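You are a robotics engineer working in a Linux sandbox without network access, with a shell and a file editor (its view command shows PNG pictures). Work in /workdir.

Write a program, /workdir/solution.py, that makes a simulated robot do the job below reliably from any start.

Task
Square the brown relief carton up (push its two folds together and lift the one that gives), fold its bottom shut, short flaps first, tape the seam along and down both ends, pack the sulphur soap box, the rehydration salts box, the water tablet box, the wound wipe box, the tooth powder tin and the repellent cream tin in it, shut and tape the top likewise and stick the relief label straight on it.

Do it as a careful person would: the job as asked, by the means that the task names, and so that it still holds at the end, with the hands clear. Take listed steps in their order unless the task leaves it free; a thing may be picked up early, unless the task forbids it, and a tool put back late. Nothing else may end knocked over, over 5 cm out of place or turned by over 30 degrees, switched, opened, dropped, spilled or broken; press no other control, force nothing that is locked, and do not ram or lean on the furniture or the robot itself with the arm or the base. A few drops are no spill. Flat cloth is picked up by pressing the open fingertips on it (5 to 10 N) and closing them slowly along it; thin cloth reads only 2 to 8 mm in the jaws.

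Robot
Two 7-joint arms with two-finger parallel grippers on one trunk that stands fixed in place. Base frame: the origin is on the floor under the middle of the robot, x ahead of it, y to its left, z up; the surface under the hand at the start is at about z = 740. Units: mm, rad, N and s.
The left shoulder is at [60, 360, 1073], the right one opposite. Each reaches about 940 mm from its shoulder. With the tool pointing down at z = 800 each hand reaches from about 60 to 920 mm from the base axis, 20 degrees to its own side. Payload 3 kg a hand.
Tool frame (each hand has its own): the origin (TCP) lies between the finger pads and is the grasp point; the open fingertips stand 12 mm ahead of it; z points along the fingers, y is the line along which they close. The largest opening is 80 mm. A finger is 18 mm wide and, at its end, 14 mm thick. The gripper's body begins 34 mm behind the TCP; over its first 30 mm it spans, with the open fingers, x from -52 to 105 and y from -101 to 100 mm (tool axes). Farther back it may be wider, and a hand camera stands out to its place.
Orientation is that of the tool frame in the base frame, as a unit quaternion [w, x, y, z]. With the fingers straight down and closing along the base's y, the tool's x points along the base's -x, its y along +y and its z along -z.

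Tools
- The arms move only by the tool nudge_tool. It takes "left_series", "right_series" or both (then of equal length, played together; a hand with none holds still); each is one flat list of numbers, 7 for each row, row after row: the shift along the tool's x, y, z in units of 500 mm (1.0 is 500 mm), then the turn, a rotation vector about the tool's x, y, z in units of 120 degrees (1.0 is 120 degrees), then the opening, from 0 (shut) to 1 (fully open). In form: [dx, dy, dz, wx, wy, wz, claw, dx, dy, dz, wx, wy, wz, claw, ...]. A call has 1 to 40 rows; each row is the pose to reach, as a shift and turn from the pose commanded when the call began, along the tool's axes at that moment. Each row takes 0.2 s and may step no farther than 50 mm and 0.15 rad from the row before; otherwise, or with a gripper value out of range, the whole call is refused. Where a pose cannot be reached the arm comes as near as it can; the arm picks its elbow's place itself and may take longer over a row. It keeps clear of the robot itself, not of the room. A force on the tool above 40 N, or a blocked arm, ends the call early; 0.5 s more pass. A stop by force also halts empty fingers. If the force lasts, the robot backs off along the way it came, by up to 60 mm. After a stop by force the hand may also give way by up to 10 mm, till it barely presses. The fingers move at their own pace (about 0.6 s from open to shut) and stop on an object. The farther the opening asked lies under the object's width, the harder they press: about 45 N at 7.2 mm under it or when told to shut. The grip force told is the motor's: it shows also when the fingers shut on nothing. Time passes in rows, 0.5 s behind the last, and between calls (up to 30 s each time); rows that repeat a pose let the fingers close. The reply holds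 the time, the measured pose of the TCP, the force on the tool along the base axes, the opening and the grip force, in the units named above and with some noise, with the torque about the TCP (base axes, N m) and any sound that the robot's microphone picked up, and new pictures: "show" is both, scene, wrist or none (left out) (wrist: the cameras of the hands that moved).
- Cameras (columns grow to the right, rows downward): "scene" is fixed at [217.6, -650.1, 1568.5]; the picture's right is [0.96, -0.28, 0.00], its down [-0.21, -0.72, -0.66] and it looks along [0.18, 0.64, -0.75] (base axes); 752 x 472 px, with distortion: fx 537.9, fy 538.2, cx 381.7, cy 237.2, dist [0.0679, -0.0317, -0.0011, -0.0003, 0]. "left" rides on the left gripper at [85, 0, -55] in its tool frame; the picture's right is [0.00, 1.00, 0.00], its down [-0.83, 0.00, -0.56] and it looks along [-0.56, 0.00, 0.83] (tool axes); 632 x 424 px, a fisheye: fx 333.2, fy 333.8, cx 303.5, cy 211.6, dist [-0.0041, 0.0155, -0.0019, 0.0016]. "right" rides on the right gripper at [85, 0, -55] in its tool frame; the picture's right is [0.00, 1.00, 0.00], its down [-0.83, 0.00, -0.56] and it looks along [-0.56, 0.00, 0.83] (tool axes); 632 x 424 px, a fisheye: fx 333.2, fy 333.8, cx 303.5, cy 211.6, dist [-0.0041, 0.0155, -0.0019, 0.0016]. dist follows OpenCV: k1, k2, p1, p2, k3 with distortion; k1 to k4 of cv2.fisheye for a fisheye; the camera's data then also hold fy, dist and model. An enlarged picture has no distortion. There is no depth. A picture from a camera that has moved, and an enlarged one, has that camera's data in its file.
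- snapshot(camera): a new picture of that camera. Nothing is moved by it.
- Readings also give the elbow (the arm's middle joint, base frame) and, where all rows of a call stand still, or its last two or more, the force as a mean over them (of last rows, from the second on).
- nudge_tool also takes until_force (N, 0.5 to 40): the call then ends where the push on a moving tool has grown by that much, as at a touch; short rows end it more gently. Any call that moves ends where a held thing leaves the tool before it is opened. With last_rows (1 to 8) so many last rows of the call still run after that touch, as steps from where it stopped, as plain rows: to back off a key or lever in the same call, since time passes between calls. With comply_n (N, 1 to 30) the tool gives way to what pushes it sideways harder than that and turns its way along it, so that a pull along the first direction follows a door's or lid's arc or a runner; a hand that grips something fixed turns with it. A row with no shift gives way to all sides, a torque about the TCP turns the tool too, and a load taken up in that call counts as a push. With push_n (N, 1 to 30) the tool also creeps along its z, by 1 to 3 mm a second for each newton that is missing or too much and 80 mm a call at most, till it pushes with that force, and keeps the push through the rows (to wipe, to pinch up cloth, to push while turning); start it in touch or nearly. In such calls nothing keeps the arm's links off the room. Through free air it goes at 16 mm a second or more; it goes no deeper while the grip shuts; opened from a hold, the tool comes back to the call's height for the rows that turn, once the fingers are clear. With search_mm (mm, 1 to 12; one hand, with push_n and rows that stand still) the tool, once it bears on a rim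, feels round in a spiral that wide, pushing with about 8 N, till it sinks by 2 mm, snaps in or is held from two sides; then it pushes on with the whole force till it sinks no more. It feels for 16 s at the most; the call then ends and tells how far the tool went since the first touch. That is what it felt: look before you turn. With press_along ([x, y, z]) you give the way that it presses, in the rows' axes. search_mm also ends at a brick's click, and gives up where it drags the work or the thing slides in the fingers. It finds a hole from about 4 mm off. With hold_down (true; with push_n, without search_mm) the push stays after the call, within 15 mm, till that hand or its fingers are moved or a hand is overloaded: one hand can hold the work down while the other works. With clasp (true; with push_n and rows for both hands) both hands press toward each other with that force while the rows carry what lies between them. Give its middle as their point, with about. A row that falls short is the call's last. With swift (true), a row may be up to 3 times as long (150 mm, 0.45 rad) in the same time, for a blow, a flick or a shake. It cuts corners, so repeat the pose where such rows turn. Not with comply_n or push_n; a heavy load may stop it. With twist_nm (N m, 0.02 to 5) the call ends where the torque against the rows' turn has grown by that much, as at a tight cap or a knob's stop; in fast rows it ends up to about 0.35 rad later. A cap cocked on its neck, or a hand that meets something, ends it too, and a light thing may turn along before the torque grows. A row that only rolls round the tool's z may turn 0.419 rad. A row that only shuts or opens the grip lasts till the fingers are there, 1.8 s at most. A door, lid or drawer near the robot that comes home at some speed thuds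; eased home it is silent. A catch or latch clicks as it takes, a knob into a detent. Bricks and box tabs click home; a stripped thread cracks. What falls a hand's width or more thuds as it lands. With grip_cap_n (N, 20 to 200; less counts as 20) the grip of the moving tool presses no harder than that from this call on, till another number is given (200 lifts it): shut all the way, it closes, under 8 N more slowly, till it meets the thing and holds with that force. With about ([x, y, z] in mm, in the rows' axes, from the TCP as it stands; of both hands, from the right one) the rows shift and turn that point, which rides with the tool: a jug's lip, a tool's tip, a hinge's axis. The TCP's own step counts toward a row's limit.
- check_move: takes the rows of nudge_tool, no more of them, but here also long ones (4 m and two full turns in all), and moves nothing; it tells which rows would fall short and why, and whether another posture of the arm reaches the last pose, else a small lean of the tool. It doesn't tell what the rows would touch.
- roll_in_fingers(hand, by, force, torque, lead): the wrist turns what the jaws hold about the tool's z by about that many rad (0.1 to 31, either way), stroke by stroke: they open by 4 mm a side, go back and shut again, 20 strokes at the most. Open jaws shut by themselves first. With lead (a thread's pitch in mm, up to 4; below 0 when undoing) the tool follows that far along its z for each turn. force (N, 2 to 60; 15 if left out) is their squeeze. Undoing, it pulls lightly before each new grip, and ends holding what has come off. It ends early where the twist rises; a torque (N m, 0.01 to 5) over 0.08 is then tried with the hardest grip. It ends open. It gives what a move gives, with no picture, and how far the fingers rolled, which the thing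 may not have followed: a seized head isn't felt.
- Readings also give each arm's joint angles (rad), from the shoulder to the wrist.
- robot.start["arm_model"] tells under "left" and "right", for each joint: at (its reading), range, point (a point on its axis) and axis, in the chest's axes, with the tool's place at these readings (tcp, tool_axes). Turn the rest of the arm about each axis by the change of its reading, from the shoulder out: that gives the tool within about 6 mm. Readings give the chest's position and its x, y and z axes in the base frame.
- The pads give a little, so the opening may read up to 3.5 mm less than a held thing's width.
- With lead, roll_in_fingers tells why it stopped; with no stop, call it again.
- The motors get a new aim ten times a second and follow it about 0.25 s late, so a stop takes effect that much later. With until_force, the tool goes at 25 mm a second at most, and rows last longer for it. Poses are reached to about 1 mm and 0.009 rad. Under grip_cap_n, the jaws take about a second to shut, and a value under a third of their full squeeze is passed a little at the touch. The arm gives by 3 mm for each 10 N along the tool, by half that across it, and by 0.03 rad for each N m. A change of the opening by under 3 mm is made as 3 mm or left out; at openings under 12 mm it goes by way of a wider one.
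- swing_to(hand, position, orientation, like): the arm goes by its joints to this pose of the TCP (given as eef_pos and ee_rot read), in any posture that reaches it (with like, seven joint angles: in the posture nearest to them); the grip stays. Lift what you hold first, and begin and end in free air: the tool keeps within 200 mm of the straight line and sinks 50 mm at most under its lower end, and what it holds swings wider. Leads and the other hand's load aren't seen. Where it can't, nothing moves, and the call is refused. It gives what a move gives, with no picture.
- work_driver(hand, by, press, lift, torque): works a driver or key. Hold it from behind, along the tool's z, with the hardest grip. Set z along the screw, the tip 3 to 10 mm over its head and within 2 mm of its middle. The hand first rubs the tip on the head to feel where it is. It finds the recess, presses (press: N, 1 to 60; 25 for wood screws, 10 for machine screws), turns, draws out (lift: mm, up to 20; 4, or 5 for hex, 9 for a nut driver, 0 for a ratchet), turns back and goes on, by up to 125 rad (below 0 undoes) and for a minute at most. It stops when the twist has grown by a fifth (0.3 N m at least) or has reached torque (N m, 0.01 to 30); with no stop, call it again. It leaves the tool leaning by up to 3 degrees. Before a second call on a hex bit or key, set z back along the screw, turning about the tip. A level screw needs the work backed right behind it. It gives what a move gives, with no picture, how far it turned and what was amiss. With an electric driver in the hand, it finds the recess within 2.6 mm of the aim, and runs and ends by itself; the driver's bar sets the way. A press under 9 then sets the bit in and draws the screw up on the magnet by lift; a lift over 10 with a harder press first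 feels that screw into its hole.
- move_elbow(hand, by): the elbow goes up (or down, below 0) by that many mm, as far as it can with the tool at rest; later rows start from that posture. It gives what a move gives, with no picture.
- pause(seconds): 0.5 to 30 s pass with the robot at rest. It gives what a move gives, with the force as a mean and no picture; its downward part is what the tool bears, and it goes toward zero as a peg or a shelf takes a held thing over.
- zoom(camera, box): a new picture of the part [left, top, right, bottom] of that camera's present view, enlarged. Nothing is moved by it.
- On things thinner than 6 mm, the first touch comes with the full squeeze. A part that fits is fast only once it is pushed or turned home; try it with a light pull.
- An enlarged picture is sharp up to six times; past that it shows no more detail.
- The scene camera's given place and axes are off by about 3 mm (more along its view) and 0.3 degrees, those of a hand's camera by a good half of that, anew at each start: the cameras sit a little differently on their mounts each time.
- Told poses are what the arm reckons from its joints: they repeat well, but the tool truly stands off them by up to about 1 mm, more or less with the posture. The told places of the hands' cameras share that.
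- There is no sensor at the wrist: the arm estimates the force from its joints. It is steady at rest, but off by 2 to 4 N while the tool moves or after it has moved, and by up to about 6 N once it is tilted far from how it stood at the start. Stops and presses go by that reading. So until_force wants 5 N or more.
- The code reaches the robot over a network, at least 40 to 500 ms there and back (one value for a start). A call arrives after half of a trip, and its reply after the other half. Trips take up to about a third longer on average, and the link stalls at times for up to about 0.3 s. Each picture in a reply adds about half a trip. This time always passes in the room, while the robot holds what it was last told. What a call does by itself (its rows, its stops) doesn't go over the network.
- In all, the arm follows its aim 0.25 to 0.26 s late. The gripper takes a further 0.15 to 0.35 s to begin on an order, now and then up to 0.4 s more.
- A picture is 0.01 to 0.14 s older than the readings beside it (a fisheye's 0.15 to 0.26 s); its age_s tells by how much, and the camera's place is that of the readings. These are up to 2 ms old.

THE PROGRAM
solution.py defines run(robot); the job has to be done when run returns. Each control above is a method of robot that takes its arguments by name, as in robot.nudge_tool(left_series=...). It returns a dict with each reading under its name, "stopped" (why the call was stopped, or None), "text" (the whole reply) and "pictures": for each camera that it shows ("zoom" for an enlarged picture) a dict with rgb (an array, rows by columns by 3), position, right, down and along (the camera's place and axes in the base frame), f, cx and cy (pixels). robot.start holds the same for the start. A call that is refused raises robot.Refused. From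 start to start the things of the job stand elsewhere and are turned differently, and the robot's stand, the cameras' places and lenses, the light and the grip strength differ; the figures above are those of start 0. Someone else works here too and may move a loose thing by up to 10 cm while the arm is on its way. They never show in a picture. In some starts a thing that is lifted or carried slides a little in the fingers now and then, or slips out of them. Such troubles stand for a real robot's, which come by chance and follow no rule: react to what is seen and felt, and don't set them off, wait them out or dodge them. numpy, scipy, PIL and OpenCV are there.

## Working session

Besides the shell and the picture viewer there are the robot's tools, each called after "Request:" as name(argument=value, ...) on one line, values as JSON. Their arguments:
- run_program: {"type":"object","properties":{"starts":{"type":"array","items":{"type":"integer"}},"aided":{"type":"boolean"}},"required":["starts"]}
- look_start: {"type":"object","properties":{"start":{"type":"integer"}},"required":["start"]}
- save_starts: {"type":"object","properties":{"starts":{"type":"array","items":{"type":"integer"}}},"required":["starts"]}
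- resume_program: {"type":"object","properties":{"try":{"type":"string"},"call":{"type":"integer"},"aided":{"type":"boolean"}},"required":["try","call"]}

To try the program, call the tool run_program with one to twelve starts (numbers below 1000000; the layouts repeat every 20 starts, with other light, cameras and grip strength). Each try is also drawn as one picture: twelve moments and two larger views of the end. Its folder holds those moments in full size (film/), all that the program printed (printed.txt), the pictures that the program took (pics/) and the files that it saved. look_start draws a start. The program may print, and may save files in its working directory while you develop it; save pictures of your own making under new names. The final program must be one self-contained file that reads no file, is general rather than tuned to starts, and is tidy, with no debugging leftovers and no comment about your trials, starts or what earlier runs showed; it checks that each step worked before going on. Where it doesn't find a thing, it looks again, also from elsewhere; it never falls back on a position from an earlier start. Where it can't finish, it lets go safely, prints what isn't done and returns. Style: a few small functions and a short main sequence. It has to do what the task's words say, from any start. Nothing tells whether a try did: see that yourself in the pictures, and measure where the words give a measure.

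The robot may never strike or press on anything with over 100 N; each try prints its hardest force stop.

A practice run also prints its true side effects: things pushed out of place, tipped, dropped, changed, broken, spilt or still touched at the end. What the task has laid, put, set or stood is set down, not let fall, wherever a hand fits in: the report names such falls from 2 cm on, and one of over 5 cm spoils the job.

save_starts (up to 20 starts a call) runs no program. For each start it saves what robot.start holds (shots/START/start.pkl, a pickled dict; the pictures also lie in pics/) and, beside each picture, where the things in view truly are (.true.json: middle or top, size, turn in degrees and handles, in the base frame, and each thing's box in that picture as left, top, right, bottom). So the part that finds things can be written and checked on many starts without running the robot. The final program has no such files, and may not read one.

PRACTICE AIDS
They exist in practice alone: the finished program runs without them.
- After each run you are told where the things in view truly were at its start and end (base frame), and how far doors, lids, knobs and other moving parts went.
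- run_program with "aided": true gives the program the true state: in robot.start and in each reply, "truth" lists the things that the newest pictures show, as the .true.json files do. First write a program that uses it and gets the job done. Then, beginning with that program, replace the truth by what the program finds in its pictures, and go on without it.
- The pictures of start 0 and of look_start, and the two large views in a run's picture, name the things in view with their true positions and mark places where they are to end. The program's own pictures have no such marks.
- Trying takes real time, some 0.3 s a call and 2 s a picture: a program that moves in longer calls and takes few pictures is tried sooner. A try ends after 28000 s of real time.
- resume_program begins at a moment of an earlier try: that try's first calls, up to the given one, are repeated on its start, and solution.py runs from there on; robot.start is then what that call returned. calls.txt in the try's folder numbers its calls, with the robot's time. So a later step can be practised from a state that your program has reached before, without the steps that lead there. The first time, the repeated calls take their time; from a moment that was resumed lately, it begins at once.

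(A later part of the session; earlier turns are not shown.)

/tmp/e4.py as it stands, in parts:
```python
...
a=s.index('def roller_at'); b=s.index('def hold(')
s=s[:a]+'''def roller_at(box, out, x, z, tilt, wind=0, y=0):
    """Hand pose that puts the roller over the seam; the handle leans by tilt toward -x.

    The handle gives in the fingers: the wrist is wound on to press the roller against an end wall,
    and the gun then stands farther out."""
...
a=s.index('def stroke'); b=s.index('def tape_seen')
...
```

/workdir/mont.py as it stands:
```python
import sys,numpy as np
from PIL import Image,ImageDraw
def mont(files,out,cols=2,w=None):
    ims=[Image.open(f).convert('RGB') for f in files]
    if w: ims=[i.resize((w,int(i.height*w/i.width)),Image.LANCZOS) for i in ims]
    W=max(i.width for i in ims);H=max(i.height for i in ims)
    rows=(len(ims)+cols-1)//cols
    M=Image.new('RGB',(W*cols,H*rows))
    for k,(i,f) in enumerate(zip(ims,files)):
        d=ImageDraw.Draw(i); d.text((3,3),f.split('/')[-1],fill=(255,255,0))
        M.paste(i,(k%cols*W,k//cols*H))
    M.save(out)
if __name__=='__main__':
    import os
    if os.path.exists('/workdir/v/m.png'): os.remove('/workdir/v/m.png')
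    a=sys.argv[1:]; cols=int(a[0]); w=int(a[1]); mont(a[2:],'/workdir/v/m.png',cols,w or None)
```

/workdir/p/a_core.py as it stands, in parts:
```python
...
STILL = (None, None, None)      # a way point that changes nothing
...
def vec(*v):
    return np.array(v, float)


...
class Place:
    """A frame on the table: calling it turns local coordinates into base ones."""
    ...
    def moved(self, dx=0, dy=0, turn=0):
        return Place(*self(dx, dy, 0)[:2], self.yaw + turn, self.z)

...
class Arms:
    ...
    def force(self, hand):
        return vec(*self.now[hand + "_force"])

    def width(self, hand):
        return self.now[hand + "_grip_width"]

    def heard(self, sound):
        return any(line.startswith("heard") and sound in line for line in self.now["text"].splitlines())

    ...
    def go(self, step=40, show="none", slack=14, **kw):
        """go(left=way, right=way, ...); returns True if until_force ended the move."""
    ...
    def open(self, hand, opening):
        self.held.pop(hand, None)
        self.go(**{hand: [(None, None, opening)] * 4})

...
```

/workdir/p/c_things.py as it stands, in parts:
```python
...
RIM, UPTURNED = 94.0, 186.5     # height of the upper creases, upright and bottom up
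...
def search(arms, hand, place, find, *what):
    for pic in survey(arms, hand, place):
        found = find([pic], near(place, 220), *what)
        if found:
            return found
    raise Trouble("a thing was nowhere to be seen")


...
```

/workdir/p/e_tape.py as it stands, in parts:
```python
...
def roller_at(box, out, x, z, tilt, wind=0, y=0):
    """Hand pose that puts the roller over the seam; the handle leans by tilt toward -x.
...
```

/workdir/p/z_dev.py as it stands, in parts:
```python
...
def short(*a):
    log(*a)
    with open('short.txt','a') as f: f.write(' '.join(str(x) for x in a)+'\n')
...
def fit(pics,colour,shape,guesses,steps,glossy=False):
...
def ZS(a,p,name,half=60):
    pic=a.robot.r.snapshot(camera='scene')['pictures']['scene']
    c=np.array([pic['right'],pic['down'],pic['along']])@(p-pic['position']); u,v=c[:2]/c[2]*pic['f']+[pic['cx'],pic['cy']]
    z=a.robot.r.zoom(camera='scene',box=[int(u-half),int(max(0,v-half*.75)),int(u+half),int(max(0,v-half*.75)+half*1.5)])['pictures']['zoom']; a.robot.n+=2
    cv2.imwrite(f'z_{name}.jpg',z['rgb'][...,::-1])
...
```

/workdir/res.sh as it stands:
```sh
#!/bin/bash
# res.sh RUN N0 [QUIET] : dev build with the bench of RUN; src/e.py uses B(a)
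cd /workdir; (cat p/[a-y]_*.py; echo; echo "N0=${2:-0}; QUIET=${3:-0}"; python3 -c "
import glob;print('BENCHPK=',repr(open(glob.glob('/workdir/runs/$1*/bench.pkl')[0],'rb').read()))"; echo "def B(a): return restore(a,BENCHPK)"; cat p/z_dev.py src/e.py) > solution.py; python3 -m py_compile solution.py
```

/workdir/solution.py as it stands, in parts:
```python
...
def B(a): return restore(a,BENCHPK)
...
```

```bash
cd /workdir && grep edges runs/11[23]_*/short.txt | cut -c10-150; sed -n '/^11[0-9]\[/p' runs/113_start18/log.txt | cut -c1-220; echo; grep -E "^(22[4-9]|230)\[" runs/113_start17/log.txt | cut -c1-220; echo; grep -E "^(15[3-9]|16[0-6])\[" runs/112_start8/log.txt | cut -c1-250; echo;  grep -E "^(33[3-9]|34[0-2])\[" runs/112_start8/log.txt | cut -c1-200; grep -E "fit@.* gun" runs/112_start8/short.txt | head -3
```

```text
start10/short.txt:edges 272.0 -912.0 356.0 758.0 open (390,-234,0.0) park (472,-744,0.0) spot (492,-249,33.0) worth 57
start11/short.txt:edges 220.0 -860.0 408.0 670.0 open (390,-174,0.0) park (420,-684,0.0) spot (460,-264,33.0) worth 50
start12/short.txt:edges 220.0 -912.0 356.0 718.0 open (390,-182,0.0) park (420,-692,0.0) spot (470,-262,33.0) worth 57
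start3/short.txt:edges 220.0 -816.0 456.0 670.0 open (390,-125,0.0) park (420,-635,0.0) spot (470,-215,33.0) worth 24
start5/short.txt:edges 372.0 -812.0 456.0 862.0 open (487,-74,0.0) park (572,-584,0.0) spot (522,-139,33.0) worth 65
start6/short.txt:edges 320.0 -912.0 356.0 798.0 open (435,-217,0.0) park (520,-727,0.0) spot (460,-272,33.0) worth 53
start7/short.txt:edges 220.0 -812.0 456.0 670.0 open (390,-125,0.0) park (420,-635,0.0) spot (470,-215,33.0) worth 25
start8/short.txt:edges 220.0 -964.0 308.0 670.0 open (390,-276,0.0) park (420,-786,0.0) spot (440,-296,33.0) worth 40
start14/short.txt:edges 320.0 -764.0 508.0 826.0 open (435,1,0.0) park (520,-509,0.0) spot (510,-119,33.0) worth 65
start16/short.txt:edges 372.0 -820.0 456.0 826.0 open (487,-84,0.0) park (572,-594,0.0) spot (522,-214,33.0) worth 65
start17/short.txt:edges 220.0 -912.0 356.0 670.0 open (390,-223,0.0) park (420,-733,0.0) spot (450,-283,33.0) worth 53
start18/short.txt:edges 420.0 -912.0 356.0 878.0 open (535,-169,0.0) park (620,-679,0.0) spot (550,-224,33.0) worth 43
start19/short.txt:edges 420.0 -912.0 356.0 882.0 open (535,-217,0.0) park (620,-727,0.0) spot (550,-227,33.0) worth 16
110[312] r[573,-698,840] F[3,0,0] q[-0.4,0.5,-0.2,2.1,0.7,0.4,-1.2] 
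111[313] r[575,-698,816] F[1,-1,2] q[-0.4,0.6,-0.1,2.1,0.8,0.3,-1.2] 
112[316] r[575,-698,770] F[0,-3,-1] q[-0.5,0.7,-0.0,2.0,0.8,0.2,-1.3] 
113[318] r[575,-698,770] F[0,-2,-1] w21.8 q[-0.5,0.7,-0.0,2.0,0.8,0.2,-1.3] 
114[320] r[574,-697,798] F[1,-2,-4] w21.8 q[-0.4,0.6,-0.1,2.1,0.8,0.3,-1.3] 
115[321] r[575,-697,1000] F[1,0,-6] w21.8 q[-0.3,0.2,-0.3,2.1,0.4,0.6,-0.9] 
116[325] r[674,-435,1140] F[0,-3,-2] w21.8 q[-0.3,1.0,-0.1,0.4,0.8,2.4,0.7] 
117[326] l[492,-256,952] F[0,-3,5] q[0.7,0.6,0.4,1.6,-0.9,0.7,1.3] r[674,-434,1141] F[0,-2,-1] w21.8 q[-0.3,1.0,-0.1,0.4,0.8,2.4,0.7] 
118[334] r[674,-435,942] F[0,-2,-2] w21.8 q[-0.2,0.9,-0.1,1.1,0.6,1.9,0.4] 
119[336] r[674,-435,933] F[1,-1,-1] w21.8 q[-0.2,0.9,-0.1,1.1,0.6,1.9,0.3] in row 4 (right hand): the force on the tool changed by as much as was asked; the commanded pose now lies on the row's lin

224[595] l[466,-222,980] F[1,-1,-1] q[1.0,0.7,-0.1,1.2,0.0,1.4,1.5] 
225[596] l[466,-222,1009] F[0,0,-1] q[1.0,0.7,-0.1,1.2,0.0,1.5,1.5] 
226[600]S l[450,541,1100] F[1,-2,0] q[-0.4,-0.4,-0.0,2.4,-0.0,1.1,-0.4] 
227[601] l[450,540,1101] F[1,0,-1] q[-0.4,-0.4,-0.0,2.4,-0.0,1.1,-0.4] 
228[602] r[450,-539,1100] F[1,0,1] q[-0.4,-0.4,-0.0,2.4,-0.0,1.1,-0.4] 
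229[606]S r[272,216,1010] F[3,-1,1] q[1.3,0.4,0.0,1.7,-0.5,1.3,-1.5] 
230[608] r[272,216,962] F[1,0,1] q[0.9,0.5,0.5,1.8,-0.7,1.3,-1.3] 

153[432] l[293,-148,1084] F[0,1,-1] q[0.9,-0.2,0.3,2.4,1.8,0.2,1.3] r[542,-442,1090] F[1,1,3] q[0.3,1.0,-1.1,1.4,1.2,2.9,0.3] 
154[436]S r[441,-517,1227] F[1,0,-1] q[0.3,-0.5,-0.6,2.1,-0.0,1.6,-1.8] 
155[439]S l[312,-109,1227] F[1,0,-1] q[0.7,-0.3,0.3,2.0,0.1,1.1,0.1] 
156[441] l[312,-109,1227] F[1,0,-1] q[0.7,-0.3,0.3,2.0,0.1,1.1,0.1] r[442,-518,1227] F[2,1,-1] q[0.3,-0.5,-0.6,2.1,-0.0,1.6,-1.8] 
157[443]S r[442,-517,1227] F[1,0,0] q[-0.4,-0.4,-0.0,2.1,0.2,1.6,-2.1] 
158[444] l[312,-109,1227] F[1,-1,-1] q[0.7,-0.3,0.3,2.0,0.1,1.1,0.1] r[442,-517,1228] F[1,0,0] q[-0.4,-0.4,-0.0,2.1,0.2,1.6,-2.1] 
159[447] l[401,-226,1047] F[1,0,0] q[0.8,0.4,0.3,1.7,-0.2,1.0,0.2] r[486,-357,1035] F[1,0,0] q[-0.1,-0.3,0.0,2.5,0.1,1.0,-2.3] 
160[448] l[401,-226,1048] F[2,1,-1] q[0.8,0.4,0.3,1.7,-0.2,1.0,0.2] 
161[449] r[487,-357,1090] F[1,0,-1] q[-0.1,-0.3,0.0,2.4,0.1,1.2,-2.3] 
162[452] l[316,-109,1227] F[1,1,0] q[0.7,-0.3,0.3,2.0,0.1,1.1,0.1] r[444,-517,1226] F[1,0,0] q[-0.3,-0.4,-0.2,2.1,0.2,1.6,-2.0] 
163[452] l[315,-109,1227] F[0,1,-1] q[0.7,-0.3,0.3,2.0,0.1,1.1,0.1] r[444,-517,1226] F[1,0,0] q[-0.3,-0.4,-0.2,2.1,0.2,1.6,-2.0] 
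164[455] l[399,-228,968] F[1,0,1] q[0.8,0.4,0.3,1.8,-0.2,0.8,0.2] r[488,-356,968] F[2,0,1] q[-0.0,-0.2,-0.0,2.5,0.2,0.9,-2.3] 
165[460] l[356,-163,838] F[-1,2,4] q[0.7,0.5,0.4,2.1,-0.4,0.4,0.4] r[532,-424,838] F[3,-3,5] q[-0.1,0.3,-0.1,2.4,0.2,0.6,-2.5] 

333[893] r[261,-414,953] F[-7,-3,0] w25.7 q[-1.0,0.0,0.2,2.6,0.4,1.8,-0.7] 
334[896] r[289,-395,1050] F[0,0,-2] w22.0 q[-1.0,-0.2,0.4,2.5,0.5,2.0,-0.1] 
335[898] l[372,-86,964] F[1,1,-1] q[0.3,0.0,0.6,2.5,-0.1,0.3,0.1] 
336[901] r[477,-580,972] F[-1,-1,4] w30.7 q[-0.9,0.7,0.3,1.5,0.3,2.1,0.4] 
337[903] r[437,-628,950] F[0,0,-4] w22.0 q[-1.0,0.2,0.3,2.1,0.1,1.3,-0.2] in row 9 (right hand): the force on the tool passed its limit at 54 N (the readings are from after the stop); the commande
338[906] l[373,-86,1090] F[0,1,-2] q[0.3,-0.2,0.6,2.3,0.2,0.7,-0.1] r[438,-628,1040] F[1,-1,-4] w22.0 q[-1.0,0.1,0.3,2.0,0.1,1.5,-0.3] 
339[908] r[438,-828,1040] F[0,0,-4] w22.0 q[-1.1,0.5,0.2,1.3,-0.1,1.8,-0.4] 
340[912] r[389,-671,792] F[1,0,-1] w22.0 q[-1.1,0.4,0.4,2.5,1.2,0.1,-1.9] 
341[913] r[389,-671,775] F[1,-2,4] w22.0 q[-1.2,0.4,0.5,2.5,1.2,0.0,-2.0] 
342[917] r[388,-671,774] F[1,0,0] q[-1.2,0.4,0.5,2.5,1.2,0.0,-2.0] 
  fit@8 gun (430,-649,2.1)  0.97 | 
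  fit@16 gun (430,-649,2.3)  0.96 | [427,-651,769] y2 t0
  fit@20 gun (430,-649,2.1)  0.97 | [427,-651,769] y2 t0
```

```bash
cd /workdir && awk '/^32[2-9]\[/,/^337\[/' runs/112_start8/log.txt | cut -c1-150 | tail -32; awk '/^13[0-9]\[/,/^14[2]\[/' runs/112_start8/log.txt | grep -v rep | cut -c1-120 | head -14; ls runs/112_start8/film; cat kin.py | head -50
```

```text
322[869] r[411,-309,1034] F[1,2,3] w22.0 q[-0.8,0.1,0.6,2.3,0.7,1.9,0.5] 
   322 TEXT ['heard: rip, rip']
     rep [2.3 1.  3.4] 22.0 29.8
323[872] l[486,-214,883] F[0,0,0] q[0.6,0.7,0.4,1.8,-0.5,0.4,0.3] 
324[874] l[487,-213,851] F[0,1,-1] q[0.6,0.7,0.3,1.8,-0.5,0.4,0.3] 
325[877] l[487,-213,849] F[-2,6,14] q[0.6,0.7,0.3,1.8,-0.5,0.4,0.3] 
326[878] r[375,-334,1034] F[0,1,6] w22.0 q[-0.9,-0.0,0.5,2.4,0.6,1.9,0.4] 
   326 TEXT ['heard: rip']
     rep [0.8 0.5 6.4] 22.0 30.8
  z -1.1 8.6 30.8
327[882] r[236,-431,967] F[0,1,0] w22.0 q[-1.1,0.0,0.2,2.6,0.4,1.9,-0.9] 
328[885] r[218,-444,941] F[-5,-3,0] w22.0 q[-1.1,0.1,0.2,2.6,0.3,1.8,-0.9] 
   328 TEXT ['heard: rip']
     rep [-5.7  0.5 -0.2] 22.0 30.1
329[888] r[218,-444,907] F[-5,-4,0] w24.5 q[-1.1,0.2,0.2,2.6,0.3,1.7,-1.1] 
   329 TEXT ['heard: rip, snap, rip']
     rep [-6.8 -0.3 -0.3] 24.5 29.7
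330[889] r[231,-435,922] F[-6,-4,-1] w25.1 q[-1.0,0.2,0.2,2.6,0.4,1.7,-1.0] 
     rep [-7.1  0.7 -1.1] 25.1 29.8
331[890] r[242,-426,936] F[-6,-3,-1] w25.4 q[-1.0,0.1,0.2,2.6,0.4,1.8,-0.9] 
     rep [-6.8  1.6 -0.6] 25.4 29.9
332[892] r[252,-419,946] F[-4,-2,-2] w25.7 q[-1.0,0.1,0.2,2.6,0.4,1.8,-0.8] 
     rep [-4.6  0.7 -1.5] 25.7 30.4
333[893] r[261,-414,953] F[-7,-3,0] w25.7 q[-1.0,0.0,0.2,2.6,0.4,1.8,-0.7] 
   333 TEXT ['heard: snap']
     rep [-7.4  1.3 -0.5] 25.7 30.1
334[896] r[289,-395,1050] F[0,0,-2] w22.0 q[-1.0,-0.2,0.4,2.5,0.5,2.0,-0.1] 
335[898] l[372,-86,964] F[1,1,-1] q[0.3,0.0,0.6,2.5,-0.1,0.3,0.1] 
336[901] r[477,-580,972] F[-1,-1,4] w30.7 q[-0.9,0.7,0.3,1.5,0.3,2.1,0.4] 
337[903] r[437,-628,950] F[0,0,-4] w22.0 q[-1.0,0.2,0.3,2.1,0.1,1.3,-0.2] in row 9 (right hand): the force on the tool passed its limit at 54 N (the r
130[371] r[248,-418,1040] F[-3,-2,-1] w24.2 q[-0.9,-0.2,0.1,2.6,0.4,2.0,-0.6] 
131[373] r[258,-412,1047] F[-5,-3,-2] w24.2 q[-0.9,-0.2,0.2,2.6,0.5,2.0,-0.6] 
   131 TEXT ['heard: snap']
132[375] r[285,-394,1144] F[1,1,-2] w22.0 q[-0.9,-0.4,0.2,2.4,0.5,2.3,0.0] 
133[378] l[372,-89,1055] F[1,-1,-1] q[0.5,-0.1,0.5,2.4,0.1,0.5,-0.1] 
134[380] r[472,-580,972] F[0,0,-1] w22.0 q[-0.8,0.7,0.2,1.6,0.3,2.1,0.4] 
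135[385] r[368,-803,790] F[2,1,-5] w22.0 q[-1.3,0.5,0.3,2.3,0.5,0.2,-1.5] 
136[387] r[367,-804,771] F[2,0,-5] w22.0 q[-1.3,0.6,0.3,2.3,0.5,0.2,-1.5] 
137[388] r[368,-803,772] F[2,0,-1] q[-1.3,0.6,0.3,2.3,0.5,0.2,-1.5] 
138[390] r[368,-803,919] F[1,-1,-2] q[-1.3,0.2,0.3,2.4,0.4,0.5,-1.4] 
139[395] l[555,-78,1163] F[0,0,0] q[0.4,0.2,0.3,1.6,0.2,1.2,-1.2] r[317,-505,1169] F[2,0,0] q[-1.0,-0.8,0.2,2.5,0.4,1.6,
140[396] l[555,-78,1163] F[0,0,0] q[0.4,0.2,0.3,1.6,0.2,1.2,-1.2] r[317,-505,1169] F[2,-1,0] q[-1.0,-0.8,0.2,2.5,0.4,1.6
  fit@140 carton (442,-293,33.9) [0, 87, 92, 91, 92] 0.99 | C[385,-214,881] y-145 t90 I[440,-293,921] fbf 90 kbf 90 kw 9
  tails,centre [66, 64, 2.6, -1.1]
00_0s.png
01_36s.png
02_60s.png
03_130s.png
04_165s.png
05_291s.png
06_365s.png
07_512s.png
08_634s.png
09_879s.png
10_1028s.png
11_1140s.png
import numpy as np, pickle
from scipy.spatial.transform import Rotation as Rot
from devlib import *
S=pickle.load(open('/workdir/shots/3/start.pkl','rb')); M=S['arm_model']; CH=A(S['chest position'])
def rod(a,t):
    K=A([[0,-a[2],a[1]],[a[2],0,-a[0]],[-a[1],a[0],0]]); return np.eye(3)+np.sin(t)*K+(1-np.cos(t))*K@K
def fk(h,q):
    m=M[h]; R=np.eye(3); t=np.zeros(3); P=[];Ax=[]
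    for i in range(7):
        a=unit(m['axis'][i]); p=A(m['point'][i]); P.append(R@p+t+CH); Ax.append(R@a)
        Q=rod(a,q[i]-m['at'][i]); t=t+R@(p-Q@p); R=R@Q
    return R@A(m['tcp'])+t+CH,R@A(m['tool_axes']).T,A(P),A(Ax)
def ik(h,q,p,R,q0=None,n=30,k=.1):
    q=A(q,float); lo,hi=A(M[h]['range']).T
    for _ in range(n):
        c,Rc,P,Ax=fk(h,q); e=np.r_[(p-c)/300,Rot.from_matrix(R@Rc.T).as_rotvec()]
        J=np.vstack([np.cross(Ax,c-P).T/300,Ax.T]); Ji=J.T@np.linalg.inv(J@J.T+1e-3*np.eye(6))
        d=Ji@e
        if q0 is not None: d+=(np.eye(7)-np.linalg.pinv(J)@J)@(A(q0)-q)*k
        q=np.clip(q+np.clip(d,-.3,.3),lo,hi)
    c,Rc,P,Ax=fk(h,q)
    return q,np.linalg.norm(p-c),Rot.from_matrix(R@Rc.T).magnitude(),P
def path(h,q,W,q0=None,show=True):
    p,R=fk(h,q)[:2]; lo,hi=A(M[h]['range']).T
    for p1,R1 in W:
        p1=A(p1,float); rv=Rot.from_matrix(R.T@R1).as_rotvec(); m=int(max(1,np.linalg.norm(p1-p)/40,np.linalg.norm(rv)/.15))
        for j in range(1,m+1): q,e,er,P=ik(h,q,p+(p1-p)*j/m,R@Rot.from_rotvec(rv*j/m).as_matrix(),q0,n=4 if j<m else 12)
        p,R=p1,R1
        if show: print(h[0],p1.round(),'q',q.round(2),'marg',np.minimum(q-lo,hi-q).min().round(2),'err',round(e),round(er,2),'elb',P[3].round(),'wr',P[4].round())
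    return q
```

```bash
cd /workdir && grep -E "fit@(29|30|31|34|35)[0-9] carton" runs/112_start8/short.txt | cut -c1-150; grep -h "heard" runs/11[23]_*/short.txt | grep -c snap;  grep -H "heard" runs/11[23]_*/short.txt | grep snap | sed 's/runs.//; s/.short.txt//' | awk '{$1=$1};1' | tr '\n' ';'; cat > src/e.py <<'E'
def main(a):
    ZS(a,vec(400,-450,800),'a',130)
    a.go(show='wrist',right=STILL)
    short(a.force('right'),a.width('right'))
E
./res.sh 112_start8 336 1
```

```text
  fit@291 carton (445,-290,35.0) [0, 52, 100, 51, 98] 0.95 | C[388,-211,787] y35 t90 I[444,-291,748] ftf 49 ktf 48 ltf 88
  fit@302 carton (444,-293,35.4) [1, 93, 96, 97, 95] 0.82 | C[388,-211,787] y35 t90 I[444,-291,748] fbf 90 ftf 90 ktf 90 lbf 90 ltf 90 lw 90 rtf 90
  fit@347 carton (444,-292,35.5) [0, 101, 101, 102, 100] 0.98 | C[387,-212,787] y35 t90 I[443,-291,748] ftf 90 ktf 90 ltf 90
  fit@358 carton (443,-293,35.4) [1, 96, 97, 97, 92] 0.82 | C[387,-212,787] y35 t90 I[443,-291,748] fbf 90 ftf 90 ktf 90 lbf 90 ltf 90 lw 90 rtf 90
39
112_start10: 142 TEXT ['heard: snap'];112_start10: 343 TEXT ['heard: rip, snap, rip'];112_start10: 347 TEXT ['heard: snap'];112_start11: 125 TEXT ['heard: snap'];112_start11: 334 TEXT ['heard: snap, rip, snap, rip, snap, rip'];112_start11: 337 TEXT ['heard: snap'];112_start12: 129 TEXT ['heard: snap'];112_start12: 313 TEXT ['heard: rip, snap, rip, rip'];112_start12: 324 TEXT ['heard: rip, rip, snap, rip'];112_start12: 328 TEXT ['heard: snap'];112_start3: 129 TEXT ['heard: snap'];112_start3: 312 TEXT ['heard: rip, snap, rip'];112_start3: 324 TEXT ['heard: snap, rip'];112_start3: 327 TEXT ['heard: snap'];112_start5: 279 TEXT ['heard: snap'];112_start5: 468 TEXT ['heard: snap, rip'];112_start5: 471 TEXT ['heard: snap'];112_start6: 125 TEXT ['heard: snap'];112_start6: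 424 TEXT ['heard: snap'];112_start7: 133 TEXT ['heard: snap'];112_start7: 335 TEXT ['heard: snap, rip'];112_start7: 336 TEXT ['heard: snap, rip'];112_start7: 338 TEXT ['heard: snap'];112_start8: 131 TEXT ['heard: snap'];112_start8: 320 TEXT ['heard: snap, rip'];112_start8: 329 TEXT ['heard: rip, snap, rip'];112_start8: 333 TEXT ['heard: snap'];112_start8: 385 TEXT ['heard: rip, snap, rip'];112_start8: 388 TEXT ['heard: snap, rip, snap, rip, snap, rip'];112_start8: 391 TEXT ['heard: snap'];113_start14: 154 TEXT ['heard: snap'];113_start14: 331 TEXT ['heard: rip, snap, rip, snap, rip'];113_start14: 343 TEXT ['heard: snap, rip'];113_start14: 346 TEXT ['heard: snap'];113_start16: 145 TEXT ['heard: snap'];113_start16: 346 TEXT ['heard: rip, snap, rip'];113_start16: 357 TEXT ['heard: rip, rip, snap, rip'];113_start16: 361 TEXT ['heard: snap'];113_start17: 134 TEXT ['heard: snap'];
```

Request:
resume_program(try="112_start8", call=336, aided=true)

```text
start 8: the program ran to its end; ended at 903 s after 3 calls; force stops 0; side effects: relief gun is still touched; picture: runs/118_start8/film.png
truly, at the start (base frame, mm): brown relief carton middle [403.0, -235.0, 742.0], turned -90.0 degrees; sulphur soap box middle [279.0, -74.0, 754.0], turned 87.0 degrees; brown relief carton inside top [363.0, -235.0, 838.0], turned -90.0 degrees; rehydration salts box middle [400.0, 62.0, 756.0], turned -102.0 degrees; water tablet box middle [271.0, 114.0, 752.0], turned 140.0 degrees; wound wipe box middle [604.0, 161.0, 755.0], turned -171.0 degrees; tooth powder tin middle [418.0, 173.0, 757.0], turned -168.0 degrees; repellent cream tin middle [504.0, 170.0, 754.0], turned 111.0 degrees; relief label middle [516.0, -34.0, 815.0], turned -90.0 degrees; carton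 leaflet middle [757.0, -330.0, 873.0], turned -90.0 degrees; label feeder middle [544.0, -34.0, 777.0], turned -90.0 degrees; brown relief carton back top flap middle [497.0, -425.0, 752.0], turned to 0.0 degrees (shut 90.0, open 0.0); brown relief carton left top flap middle [493.0, -220.0, 749.0], turned to 0.0 degrees (shut 90.0, open 0.0); brown relief carton right top flap middle [493.0, -440.0, 745.0], turned to -0.0 degrees (shut 90.0, open 0.0); brown relief carton front top flap middle [497.0, -235.0, 742.0], turned to 0.0 degrees (shut 90.0, open 0.0); brown relief carton back wall middle [403.0, -425.0, 752.0], turned to 178.0 degrees (shut 90.0, open 0.0)
truly, at the end (base frame, mm): brown relief carton middle [387.0, -212.0, 787.0], turned 35.0 degrees; sulphur soap box middle [507.0, -300.0, 761.0], turned -144.0 degrees; brown relief carton inside top [443.0, -291.0, 748.0], turned 35.0 degrees; rehydration salts box middle [453.0, -228.0, 763.0], turned -144.0 degrees; water tablet box middle [434.0, -354.0, 759.0], turned -143.0 degrees; wound wipe box middle [380.0, -280.0, 762.0], turned 36.0 degrees; tooth powder tin middle [379.0, -282.0, 794.0], turned 128.0 degrees; repellent cream tin middle [506.0, -302.0, 789.0], turned -172.0 degrees; relief label middle [516.0, -34.0, 815.0], turned -90.0 degrees; red tape gun middle [493.0, -571.0, 893.0], turned -141.0 degrees; brown relief carton front top flap middle [415.0, -251.0, 833.0], turned to 90.2 degrees (shut 90.0, open 0.0); brown relief carton right top flap middle [494.0, -254.0, 829.0], turned to 90.0 degrees (shut 90.0, open 0.0); label feeder middle [544.0, -34.0, 777.0], turned -90.0 degrees; brown relief carton left top flap middle [391.0, -328.0, 829.0], turned to 90.0 degrees (shut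 90.0, open 0.0); brown relief carton right wall middle [534.0, -227.0, 787.0], turned to 90.1 degrees (shut 90.0, open 0.0); brown relief carton back wall middle [498.0, -370.0, 787.0], turned to 89.9 degrees (shut 90.0, open 0.0)
truly, parts that move: brown relief carton back top flap turns from 90 (shut) to 0 (open) degrees: 0 at the start, -98.4 to 90.2 on the way, 90.1 at the end; brown relief carton left top flap turns from 90 (shut) to 0 (open) degrees: 0 at the start, 0 to 100.8 on the way, 90 at the end; brown relief carton right top flap turns from 90 (shut) to 0 (open) degrees: -0 at the start, -0 to 101.3 on the way, 90 at the end; brown relief carton front top flap turns from 90 (shut) to 0 (open) degrees: 0 at the start, -99.2 to 90.8 on the way, 90.2 at the end; brown relief carton back wall turns from 90 (shut) to 0 (open) degrees: 178 at the start, 45 to 178 on the way, 89.9 at the end; brown relief carton right wall turns from 90 (shut) to 0 (open) degrees: 2 at the start, 2 to 135 on the way, 90.1 at the end; brown relief carton back bottom flap turns from 90 (shut) to 0 (open) degrees: 0 at the start, 0 to 90.3 on the way, 90 at the end; brown relief carton right bottom flap turns from 90 (shut) to 0 (open) degrees: -0 at the start, -0 to 145.9 on the way, 89.8 at the end
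```

```bash
cd /workdir && d=$(ls -d runs/118*); cut -c1-200 $d/short.txt; ls $d/pics | tail -8; python3 mont.py 2 750 $d/z_a.jpg $(ls $d/pics/*right.png | tail -1)
```

```text
[ 0.8 -0.2  5.6] 22.0
384_scene.json
384_scene.png
385_zoom.json
385_zoom.png
386_right.json
386_right.png
```

View /workdir/v/m.png

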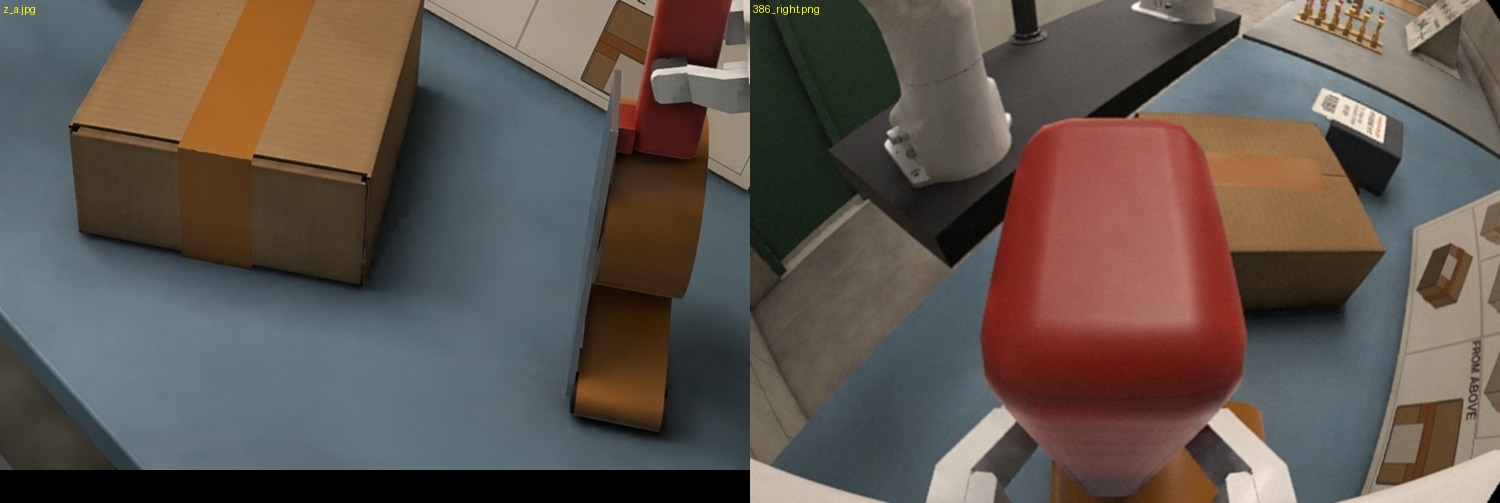

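```bash
cd /workdir && for r in 112_start8 112_start12 112_start11 112_start6; do echo "## $r"; awk '/>> tape the top/{f=1} f&&/> stroke/{g=1} g{print} g&&/tails/{exit}' runs/$r/log.txt | sed -E 's/ q\[[^]]*\]//g' | grep -vE "^[0-9]+\[[0-9]+\] l[^r]*$|rep|fit@" | cut -c1-70 | tr '\n' '|' | sed -E 's/\| +[0-9]+ TEXT//g; s/heard: //g' | tr '|' '\n' | sed -n '4,22p'; done; grep -H "heard" runs/09[37]_*/short.txt runs/100_start[24]/short.txt | grep snap | sed 's/runs.//; s/.short.txt//' | awk '{$1=$1};1' | tr '\n' ';'
```

```text
## 112_start8
317[854] r[580,-189,973] F[0,0,0] w22.0 
318[857] r[573,-196,1012] F[3,3,-2] w23.6  ['rip, rip']
319[860] r[538,-220,1039] F[1,2,1] w22.0 
320[863] r[502,-246,1034] F[2,0,6] w22.0  ['snap, rip']
322[869] r[411,-309,1034] F[1,2,3] w22.0  ['rip, rip']
326[878] r[375,-334,1034] F[0,1,6] w22.0  ['rip']
  z -1.1 8.6 30.8
327[882] r[236,-431,967] F[0,1,0] w22.0 
328[885] r[218,-444,941] F[-5,-3,0] w22.0  ['rip']
329[888] r[218,-444,907] F[-5,-4,0] w24.5  ['rip, snap, rip']
330[889] r[231,-435,922] F[-6,-4,-1] w25.1 
331[890] r[242,-426,936] F[-6,-3,-1] w25.4 
332[892] r[252,-419,946] F[-4,-2,-2] w25.7 
333[893] r[261,-414,953] F[-7,-3,0] w25.7  ['snap']
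334[896] r[289,-395,1050] F[0,0,-2] w22.0 
336[901] r[477,-580,972] F[-1,-1,4] w30.7 
337[903] r[437,-628,950] F[0,0,-4] w22.0 in row 9 (right hand): the fo
338[906] l[373,-86,1090] F[0,1,-2] r[438,-628,1040] F[1,-1,-4] w22.0 
339[908] r[438,-828,1040] F[0,0,-4] w22.0 
## 112_start12
312[804] r[607,-152,973] F[0,-1,-4] w22.0 
313[808] r[599,-160,1012] F[3,3,-6] w25.8  ['rip, snap, rip, rip']
314[811] r[564,-183,1040] F[0,0,-4] w22.0 
315[814] r[528,-209,1037] F[2,0,2] w22.0  ['rip, rip']
317[820] r[438,-273,1037] F[0,0,4] w22.0  ['rip, rip']
321[828] r[402,-298,1037] F[1,0,3] w22.0  ['rip']
  z 2.2 12.4 21.2
322[831] r[260,-397,969] F[0,0,-4] w22.0 
323[834] r[244,-409,944] F[-4,-2,-3] w22.0 
324[837] r[243,-409,908] F[-3,-2,-5] w26.3  ['rip, rip, snap, rip']
325[838] r[255,-400,924] F[-4,-3,-5] w26.9 
326[839] r[267,-392,938] F[-3,-2,-4] w27.5 
327[840] r[277,-385,950] F[-5,-2,-5] w27.8 
328[842] r[286,-379,957] F[-6,-5,-3] w28.2  ['snap']
329[844] r[314,-360,1055] F[0,0,-4] w22.7 
331[850] r[504,-542,976] F[1,-1,-6] w22.0 
332[854] r[359,-598,792] F[-2,0,-2] w22.0 
333[855] r[358,-598,773] F[-2,-2,-1] w22.0 
334[857] r[358,-598,772] F[0,-3,0] 
## 112_start11
321[870] r[591,-147,973] F[-1,-2,-5] w21.8 
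322[874] r[584,-153,1012] F[5,2,-5] w22.6  ['rip, rip']
323[877] r[550,-180,1038] F[0,-2,-4] w21.8 
324[880] r[515,-208,1034] F[0,0,3] w21.8  ['rip, rip']
326[885] r[429,-277,1033] F[1,0,6] w21.8  ['rip, rip']
330[894] r[395,-304,1033] F[0,-2,3] w21.8  ['rip']
  z -1.5 6.1 43.7
331[897] r[262,-409,968] F[0,0,-6] w21.8 
332[900] r[245,-423,942] F[-6,-5,-4] w21.8  ['rip']
333[902] r[244,-423,906] F[-8,-7,-4] w22.9  ['rip']
334[904] r[256,-413,922] F[-7,-6,-5] w22.9  ['snap, rip, snap, rip, snap, rip']
335[907] r[312,-370,1050] F[1,-1,-6] w21.8 
337[912] r[511,-542,972] F[-1,-3,-3] w21.8  ['snap']
338[916] r[379,-567,790] F[0,0,-5] w21.8 
339[918] r[379,-567,771] F[1,0,-5] w21.8 
340[920] r[379,-567,771] F[0,-1,0] 
341[922] r[380,-568,920] F[1,1,0] 
342[926] l[557,-33,1070] F[-1,-1,-2] r[352,-479,1075] F[0,-1,0] 
343[927] l[557,-32,1070] F[-1,0,-3] r[352,-479,1075] F[0,-2,0] 
## 112_start6
408[985] r[596,-171,973] F[1,-4,-4] w22.0 
409[988] r[587,-177,1012] F[6,-1,-6] w23.1  ['rip, rip']
410[992] r[552,-201,1039] F[0,-4,-4] w22.0 
411[995] r[516,-226,1033] F[1,-6,3] w22.0  ['rip, rip']
413[1000] r[425,-289,1033] F[2,-3,0] w22.0  ['rip, rip']
417[1008] r[389,-314,1033] F[1,-5,3] w22.0  ['rip']
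  z -2.2 7.1 37.1
418[1011] r[248,-409,967] F[1,-4,-4] w22.0 
419[1015] r[232,-421,941] F[-6,-6,-4] w22.0  ['rip']
420[1017] r[231,-422,906] F[-8,-10,-2] w23.3  ['rip']
421[1018] r[244,-412,922] F[-6,-7,-4] w23.3 
422[1020] r[256,-405,935] F[-4,-9,-4] w23.3 
423[1021] r[266,-397,946] F[-5,-9,-1] w23.3 
424[1022] r[274,-391,953] F[-4,-8,-5] w23.3  ['snap']
425[1025] r[301,-373,1050] F[0,-4,-4] w22.2 
427[1029] r[489,-560,970] F[2,-4,-4] w22.0 
428[1034] r[504,-641,789] F[-1,-1,-6] w22.0 
429[1035] r[504,-641,770] F[-2,-1,-4] w22.0 
430[1037] r[504,-641,770] F[-2,-2,-3] 
093_start0: 103 TEXT ['heard: snap'];093_start1: 103 TEXT ['heard: snap'];093_start1: 257 TEXT ['heard: snap'];093_start4: 103 TEXT ['heard: snap'];093_start5: 116 TEXT ['heard: snap'];093_start6: 103 TEXT ['heard: snap'];097_start0: 103 TEXT ['heard: snap'];097_start0: 260 TEXT ['heard: rip, snap, rip, rip'];097_start0: 273 TEXT ['heard: snap'];097_start11: 103 TEXT ['heard: snap'];097_start11: 290 TEXT ['heard: snap'];097_start2: 122 TEXT ['heard: snap'];097_start7: 107 TEXT ['heard: snap'];097_start9: 127 TEXT ['heard: snap'];097_start9: 288 TEXT ['heard: snap'];100_start2: 158 TEXT ['heard: snap'];100_start2: 393 TEXT ['heard: snap'];100_start4: 129 TEXT ['heard: snap'];100_start4: 299 TEXT ['heard: rip, snap, rip, rip'];100_start4: 312 TEXT ['heard: snap'];
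```

```bash
cd /workdir && python3 mont.py 2 800 $(for s in 3 5 7 8 10 11 12; do ls runs/112_start$s/tape_*.jpg | tail -1; done) $(ls runs/113_start16/tape_*.jpg | tail -1) $(ls runs/112_start8/tape_*.jpg | head -1) $(ls runs/112_start6/tape_*.jpg | tail -1)
```

```text
(no output)
```

View /workdir/v/m.png

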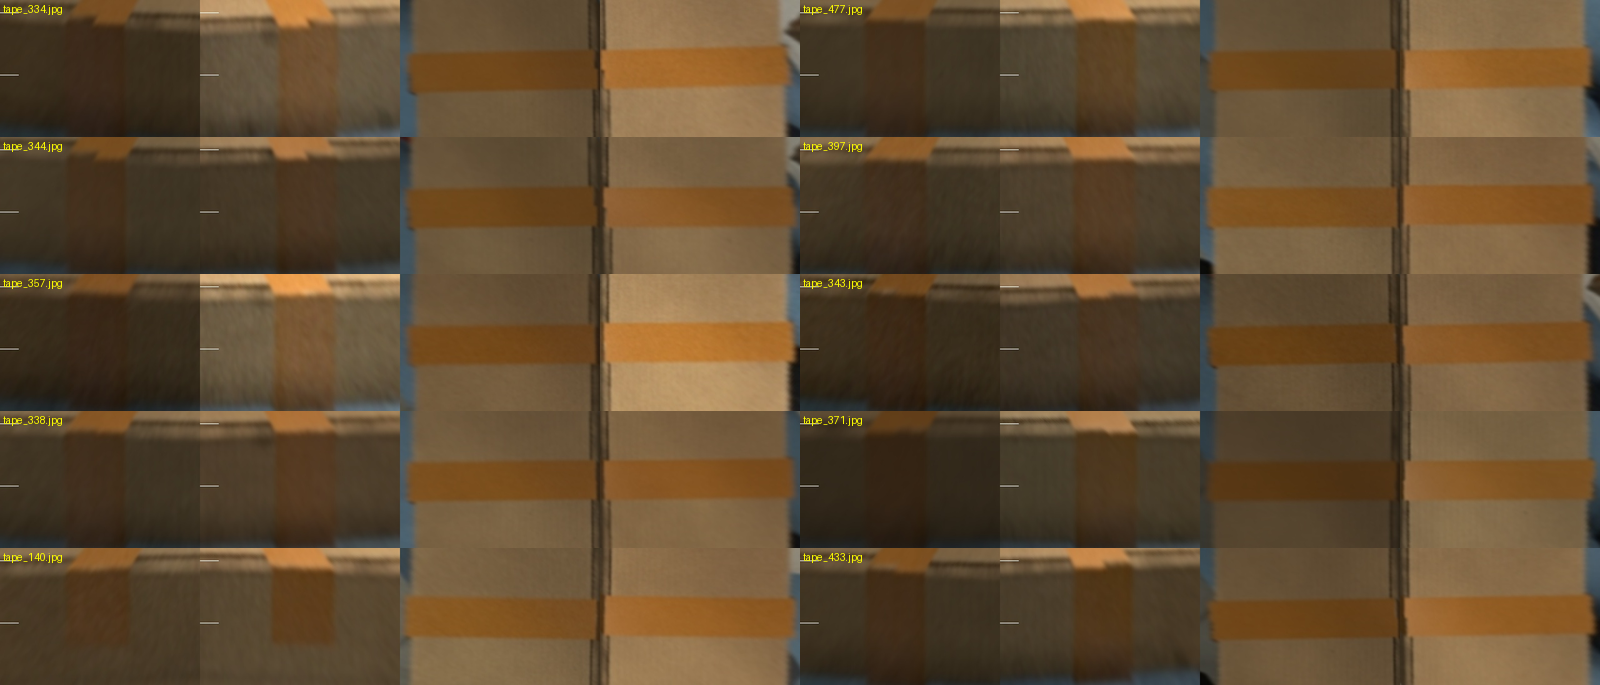

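```bash
cd /workdir && grep -E "fit@(29|30)[0-9] carton" runs/112_start12/short.txt | cut -c1-100; grep -E "^32[23]\[" runs/112_start12/log.txt | cut -c1-100; python3 - <<'E'
import re
l=[l for l in open('/workdir/runs/112_start12/short.txt') if re.match(r'\s+fit@(29|30)\d carton',l)][-1]
b=re.search(r'\((.*?)\)',l)[1]
open('/workdir/src/e.py','w').write(f'''def main(a):
    b=B(a); a.held={{'right':22}}; box=Place({b}).moved(0,5); top=RIM+3; out=2.2; wind=12.4
    def move(*way, step=6):
        a.go(right=[roller_at(box, out, x, top + z, *rest) for x, z, *rest in way], step=step)
    a.aim['right']=(*roller_at(box,out,-124,top-11,62)[:2],0)
    ZS(a,box(-111,0,60),'a',45)
    for z in (-11,-17,-23,-29,-35,-40,-46,-46):
        move((-124,z,62,-wind)); short(z,a.force('right'),a.width('right'))
        if a.heard('snap'): break
    ZS(a,box(-111,0,60),'b',45)
    move((-150,z,62)); short(a.force('right'))
    ZS(a,box(-111,0,60),'c',45)
    move((-175,z+10,62)); short(a.force('right'))
    ZS(a,box(-111,0,60),'d',45)
''')
E
./res.sh 112_start12 323 1
```

```text
  fit@297 carton (471,-256,35.4) [1, 94, 96, 95, 95] 0.82 | C[417,-176,787] y35 t90 I[473,-255,748] 
322[831] r[260,-397,969] F[0,0,-4] w22.0 q[-1.1,0.0,0.3,2.7,0.5,1.8,-0.9] 
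323[834] r[244,-409,944] F[-4,-2,-3] w22.0 q[-1.1,0.1,0.3,2.7,0.4,1.8,-0.9] 
```

Request:
resume_program(try="112_start12", call=323, aided=true)

```text
start 12: the program ran to its end; ended at 844 s after 17 calls; force stops 0; side effects: relief carton front top is still touched; relief gun is still touched; picture: runs/119_start12/film.png
truly, at the start (base frame, mm): brown relief carton middle [436.0, -162.0, 742.0], turned -105.0 degrees; sulphur soap box middle [505.0, 200.0, 754.0], turned 8.0 degrees; brown relief carton inside top [398.0, -152.0, 838.0], turned -105.0 degrees; rehydration salts box middle [337.0, 177.0, 756.0], turned -81.0 degrees; water tablet box middle [254.0, 208.0, 752.0], turned 110.0 degrees; wound wipe box middle [309.0, 56.0, 755.0], turned -45.0 degrees; tooth powder tin middle [648.0, 189.0, 757.0], turned -63.0 degrees; repellent cream tin middle [421.0, 210.0, 754.0], turned -178.0 degrees; relief label middle [508.0, 59.0, 815.0], turned -88.0 degrees; carton leaflet middle [772.0, -321.0, 873.0], turned -101.0 degrees; brown relief carton left top flap middle [527.0, -170.0, 749.0], turned to 0.0 degrees (shut 90.0, open 0.0); brown relief carton front top flap middle [527.0, -186.0, 742.0], turned to 0.0 degrees (shut 90.0, open 0.0); label feeder middle [536.0, 60.0, 777.0], turned -88.0 degrees; brown relief carton back top flap middle [478.0, -369.0, 752.0], turned to 0.0 degrees (shut 90.0, open 0.0); brown relief carton left wall middle [440.0, -147.0, 749.0], turned to 2.0 degrees (shut 90.0, open 0.0); brown relief carton right top flap middle [471.0, -383.0, 745.0], turned to -0.0 degrees (shut 90.0, open 0.0)
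truly, at the end (base frame, mm): brown relief carton middle [418.0, -176.0, 787.0], turned 35.0 degrees; sulphur soap box middle [483.0, -196.0, 761.0], turned 36.0 degrees; rehydration salts box middle [535.0, -268.0, 763.0], turned 35.0 degrees; tooth powder tin middle [411.0, -248.0, 794.0], turned -128.0 degrees; repellent cream tin middle [483.0, -197.0, 789.0], turned -74.0 degrees; relief label middle [508.0, 59.0, 815.0], turned -88.0 degrees; red tape gun middle [245.0, -411.0, 900.0], turned 34.0 degrees; brown relief carton front top flap middle [445.0, -216.0, 833.0], turned to 90.2 degrees (shut 90.0, open 0.0); brown relief carton back top flap middle [500.0, -296.0, 833.0], turned to 90.1 degrees (shut 90.0, open 0.0); brown relief carton front bottom flap middle [445.0, -216.0, 742.0], turned to 90.0 degrees (shut 90.0, open 0.0); brown relief carton left top flap middle [421.0, -293.0, 829.0], turned to 90.0 degrees (shut 90.0, open 0.0); brown relief carton left bottom flap middle [421.0, -293.0, 745.0], turned to 89.8 degrees (shut 90.0, open 0.0); brown relief carton left wall middle [381.0, -320.0, 787.0], turned to 90.2 degrees (shut 90.0, open 0.0); label feeder middle [536.0, 60.0, 777.0], turned -88.0 degrees; carton leaflet middle [796.0, -329.0, 873.0], turned -95.0 degrees
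truly, parts that move: brown relief carton left top flap turns from 90 (shut) to 0 (open) degrees: 0 at the start, 0 to 100.7 on the way, 90 at the end; brown relief carton front top flap turns from 90 (shut) to 0 (open) degrees: 0 at the start, -99.7 to 90.8 on the way, 90.2 at the end; brown relief carton back top flap turns from 90 (shut) to 0 (open) degrees: 0 at the start, -98.5 to 90.3 on the way, 90.1 at the end; brown relief carton left wall turns from 90 (shut) to 0 (open) degrees: 2 at the start, 2 to 134.9 on the way, 90.2 at the end; brown relief carton right top flap turns from 90 (shut) to 0 (open) degrees: -0 at the start, -0 to 101.8 on the way, 90 at the end; brown relief carton back wall turns from 90 (shut) to 0 (open) degrees: 178 at the start, 45.1 to 178 on the way, 89.8 at the end; brown relief carton right wall turns from 90 (shut) to 0 (open) degrees: 2 at the start, 2 to 134.9 on the way, 90.2 at the end; brown relief carton back bottom flap turns from 90 (shut) to 0 (open) degrees: 0 at the start, 0 to 90.3 on the way, 90 at the end
```

```bash
cd /workdir && d=$(ls -d runs/119*); cut -c1-200 $d/short.txt; python3 mont.py 2 750 $d/z_?.jpg
```

```text
   326 TEXT ['heard: rip']
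-11 [-3.9 -3.1 -1.7] 26.3
   327 TEXT ['heard: rip']
-17 [-4.4 -1.6 -3. ] 26.3
-23 [-4.9 -1.2 -2.1] 26.3
-29 [-4.3 -1.7 -3.9] 26.3
-35 [-4.1 -2.  -3.2] 26.3
   331 TEXT ['heard: rip']
-40 [-3.9 -2.2 -3.3] 26.3
   332 TEXT ['heard: snap, rip']
-46 [-3.6 -2.2 -4.4] 26.3
[-0.2 -0.8 -3.7]
[-0.2 -0.2 -4.6]
```

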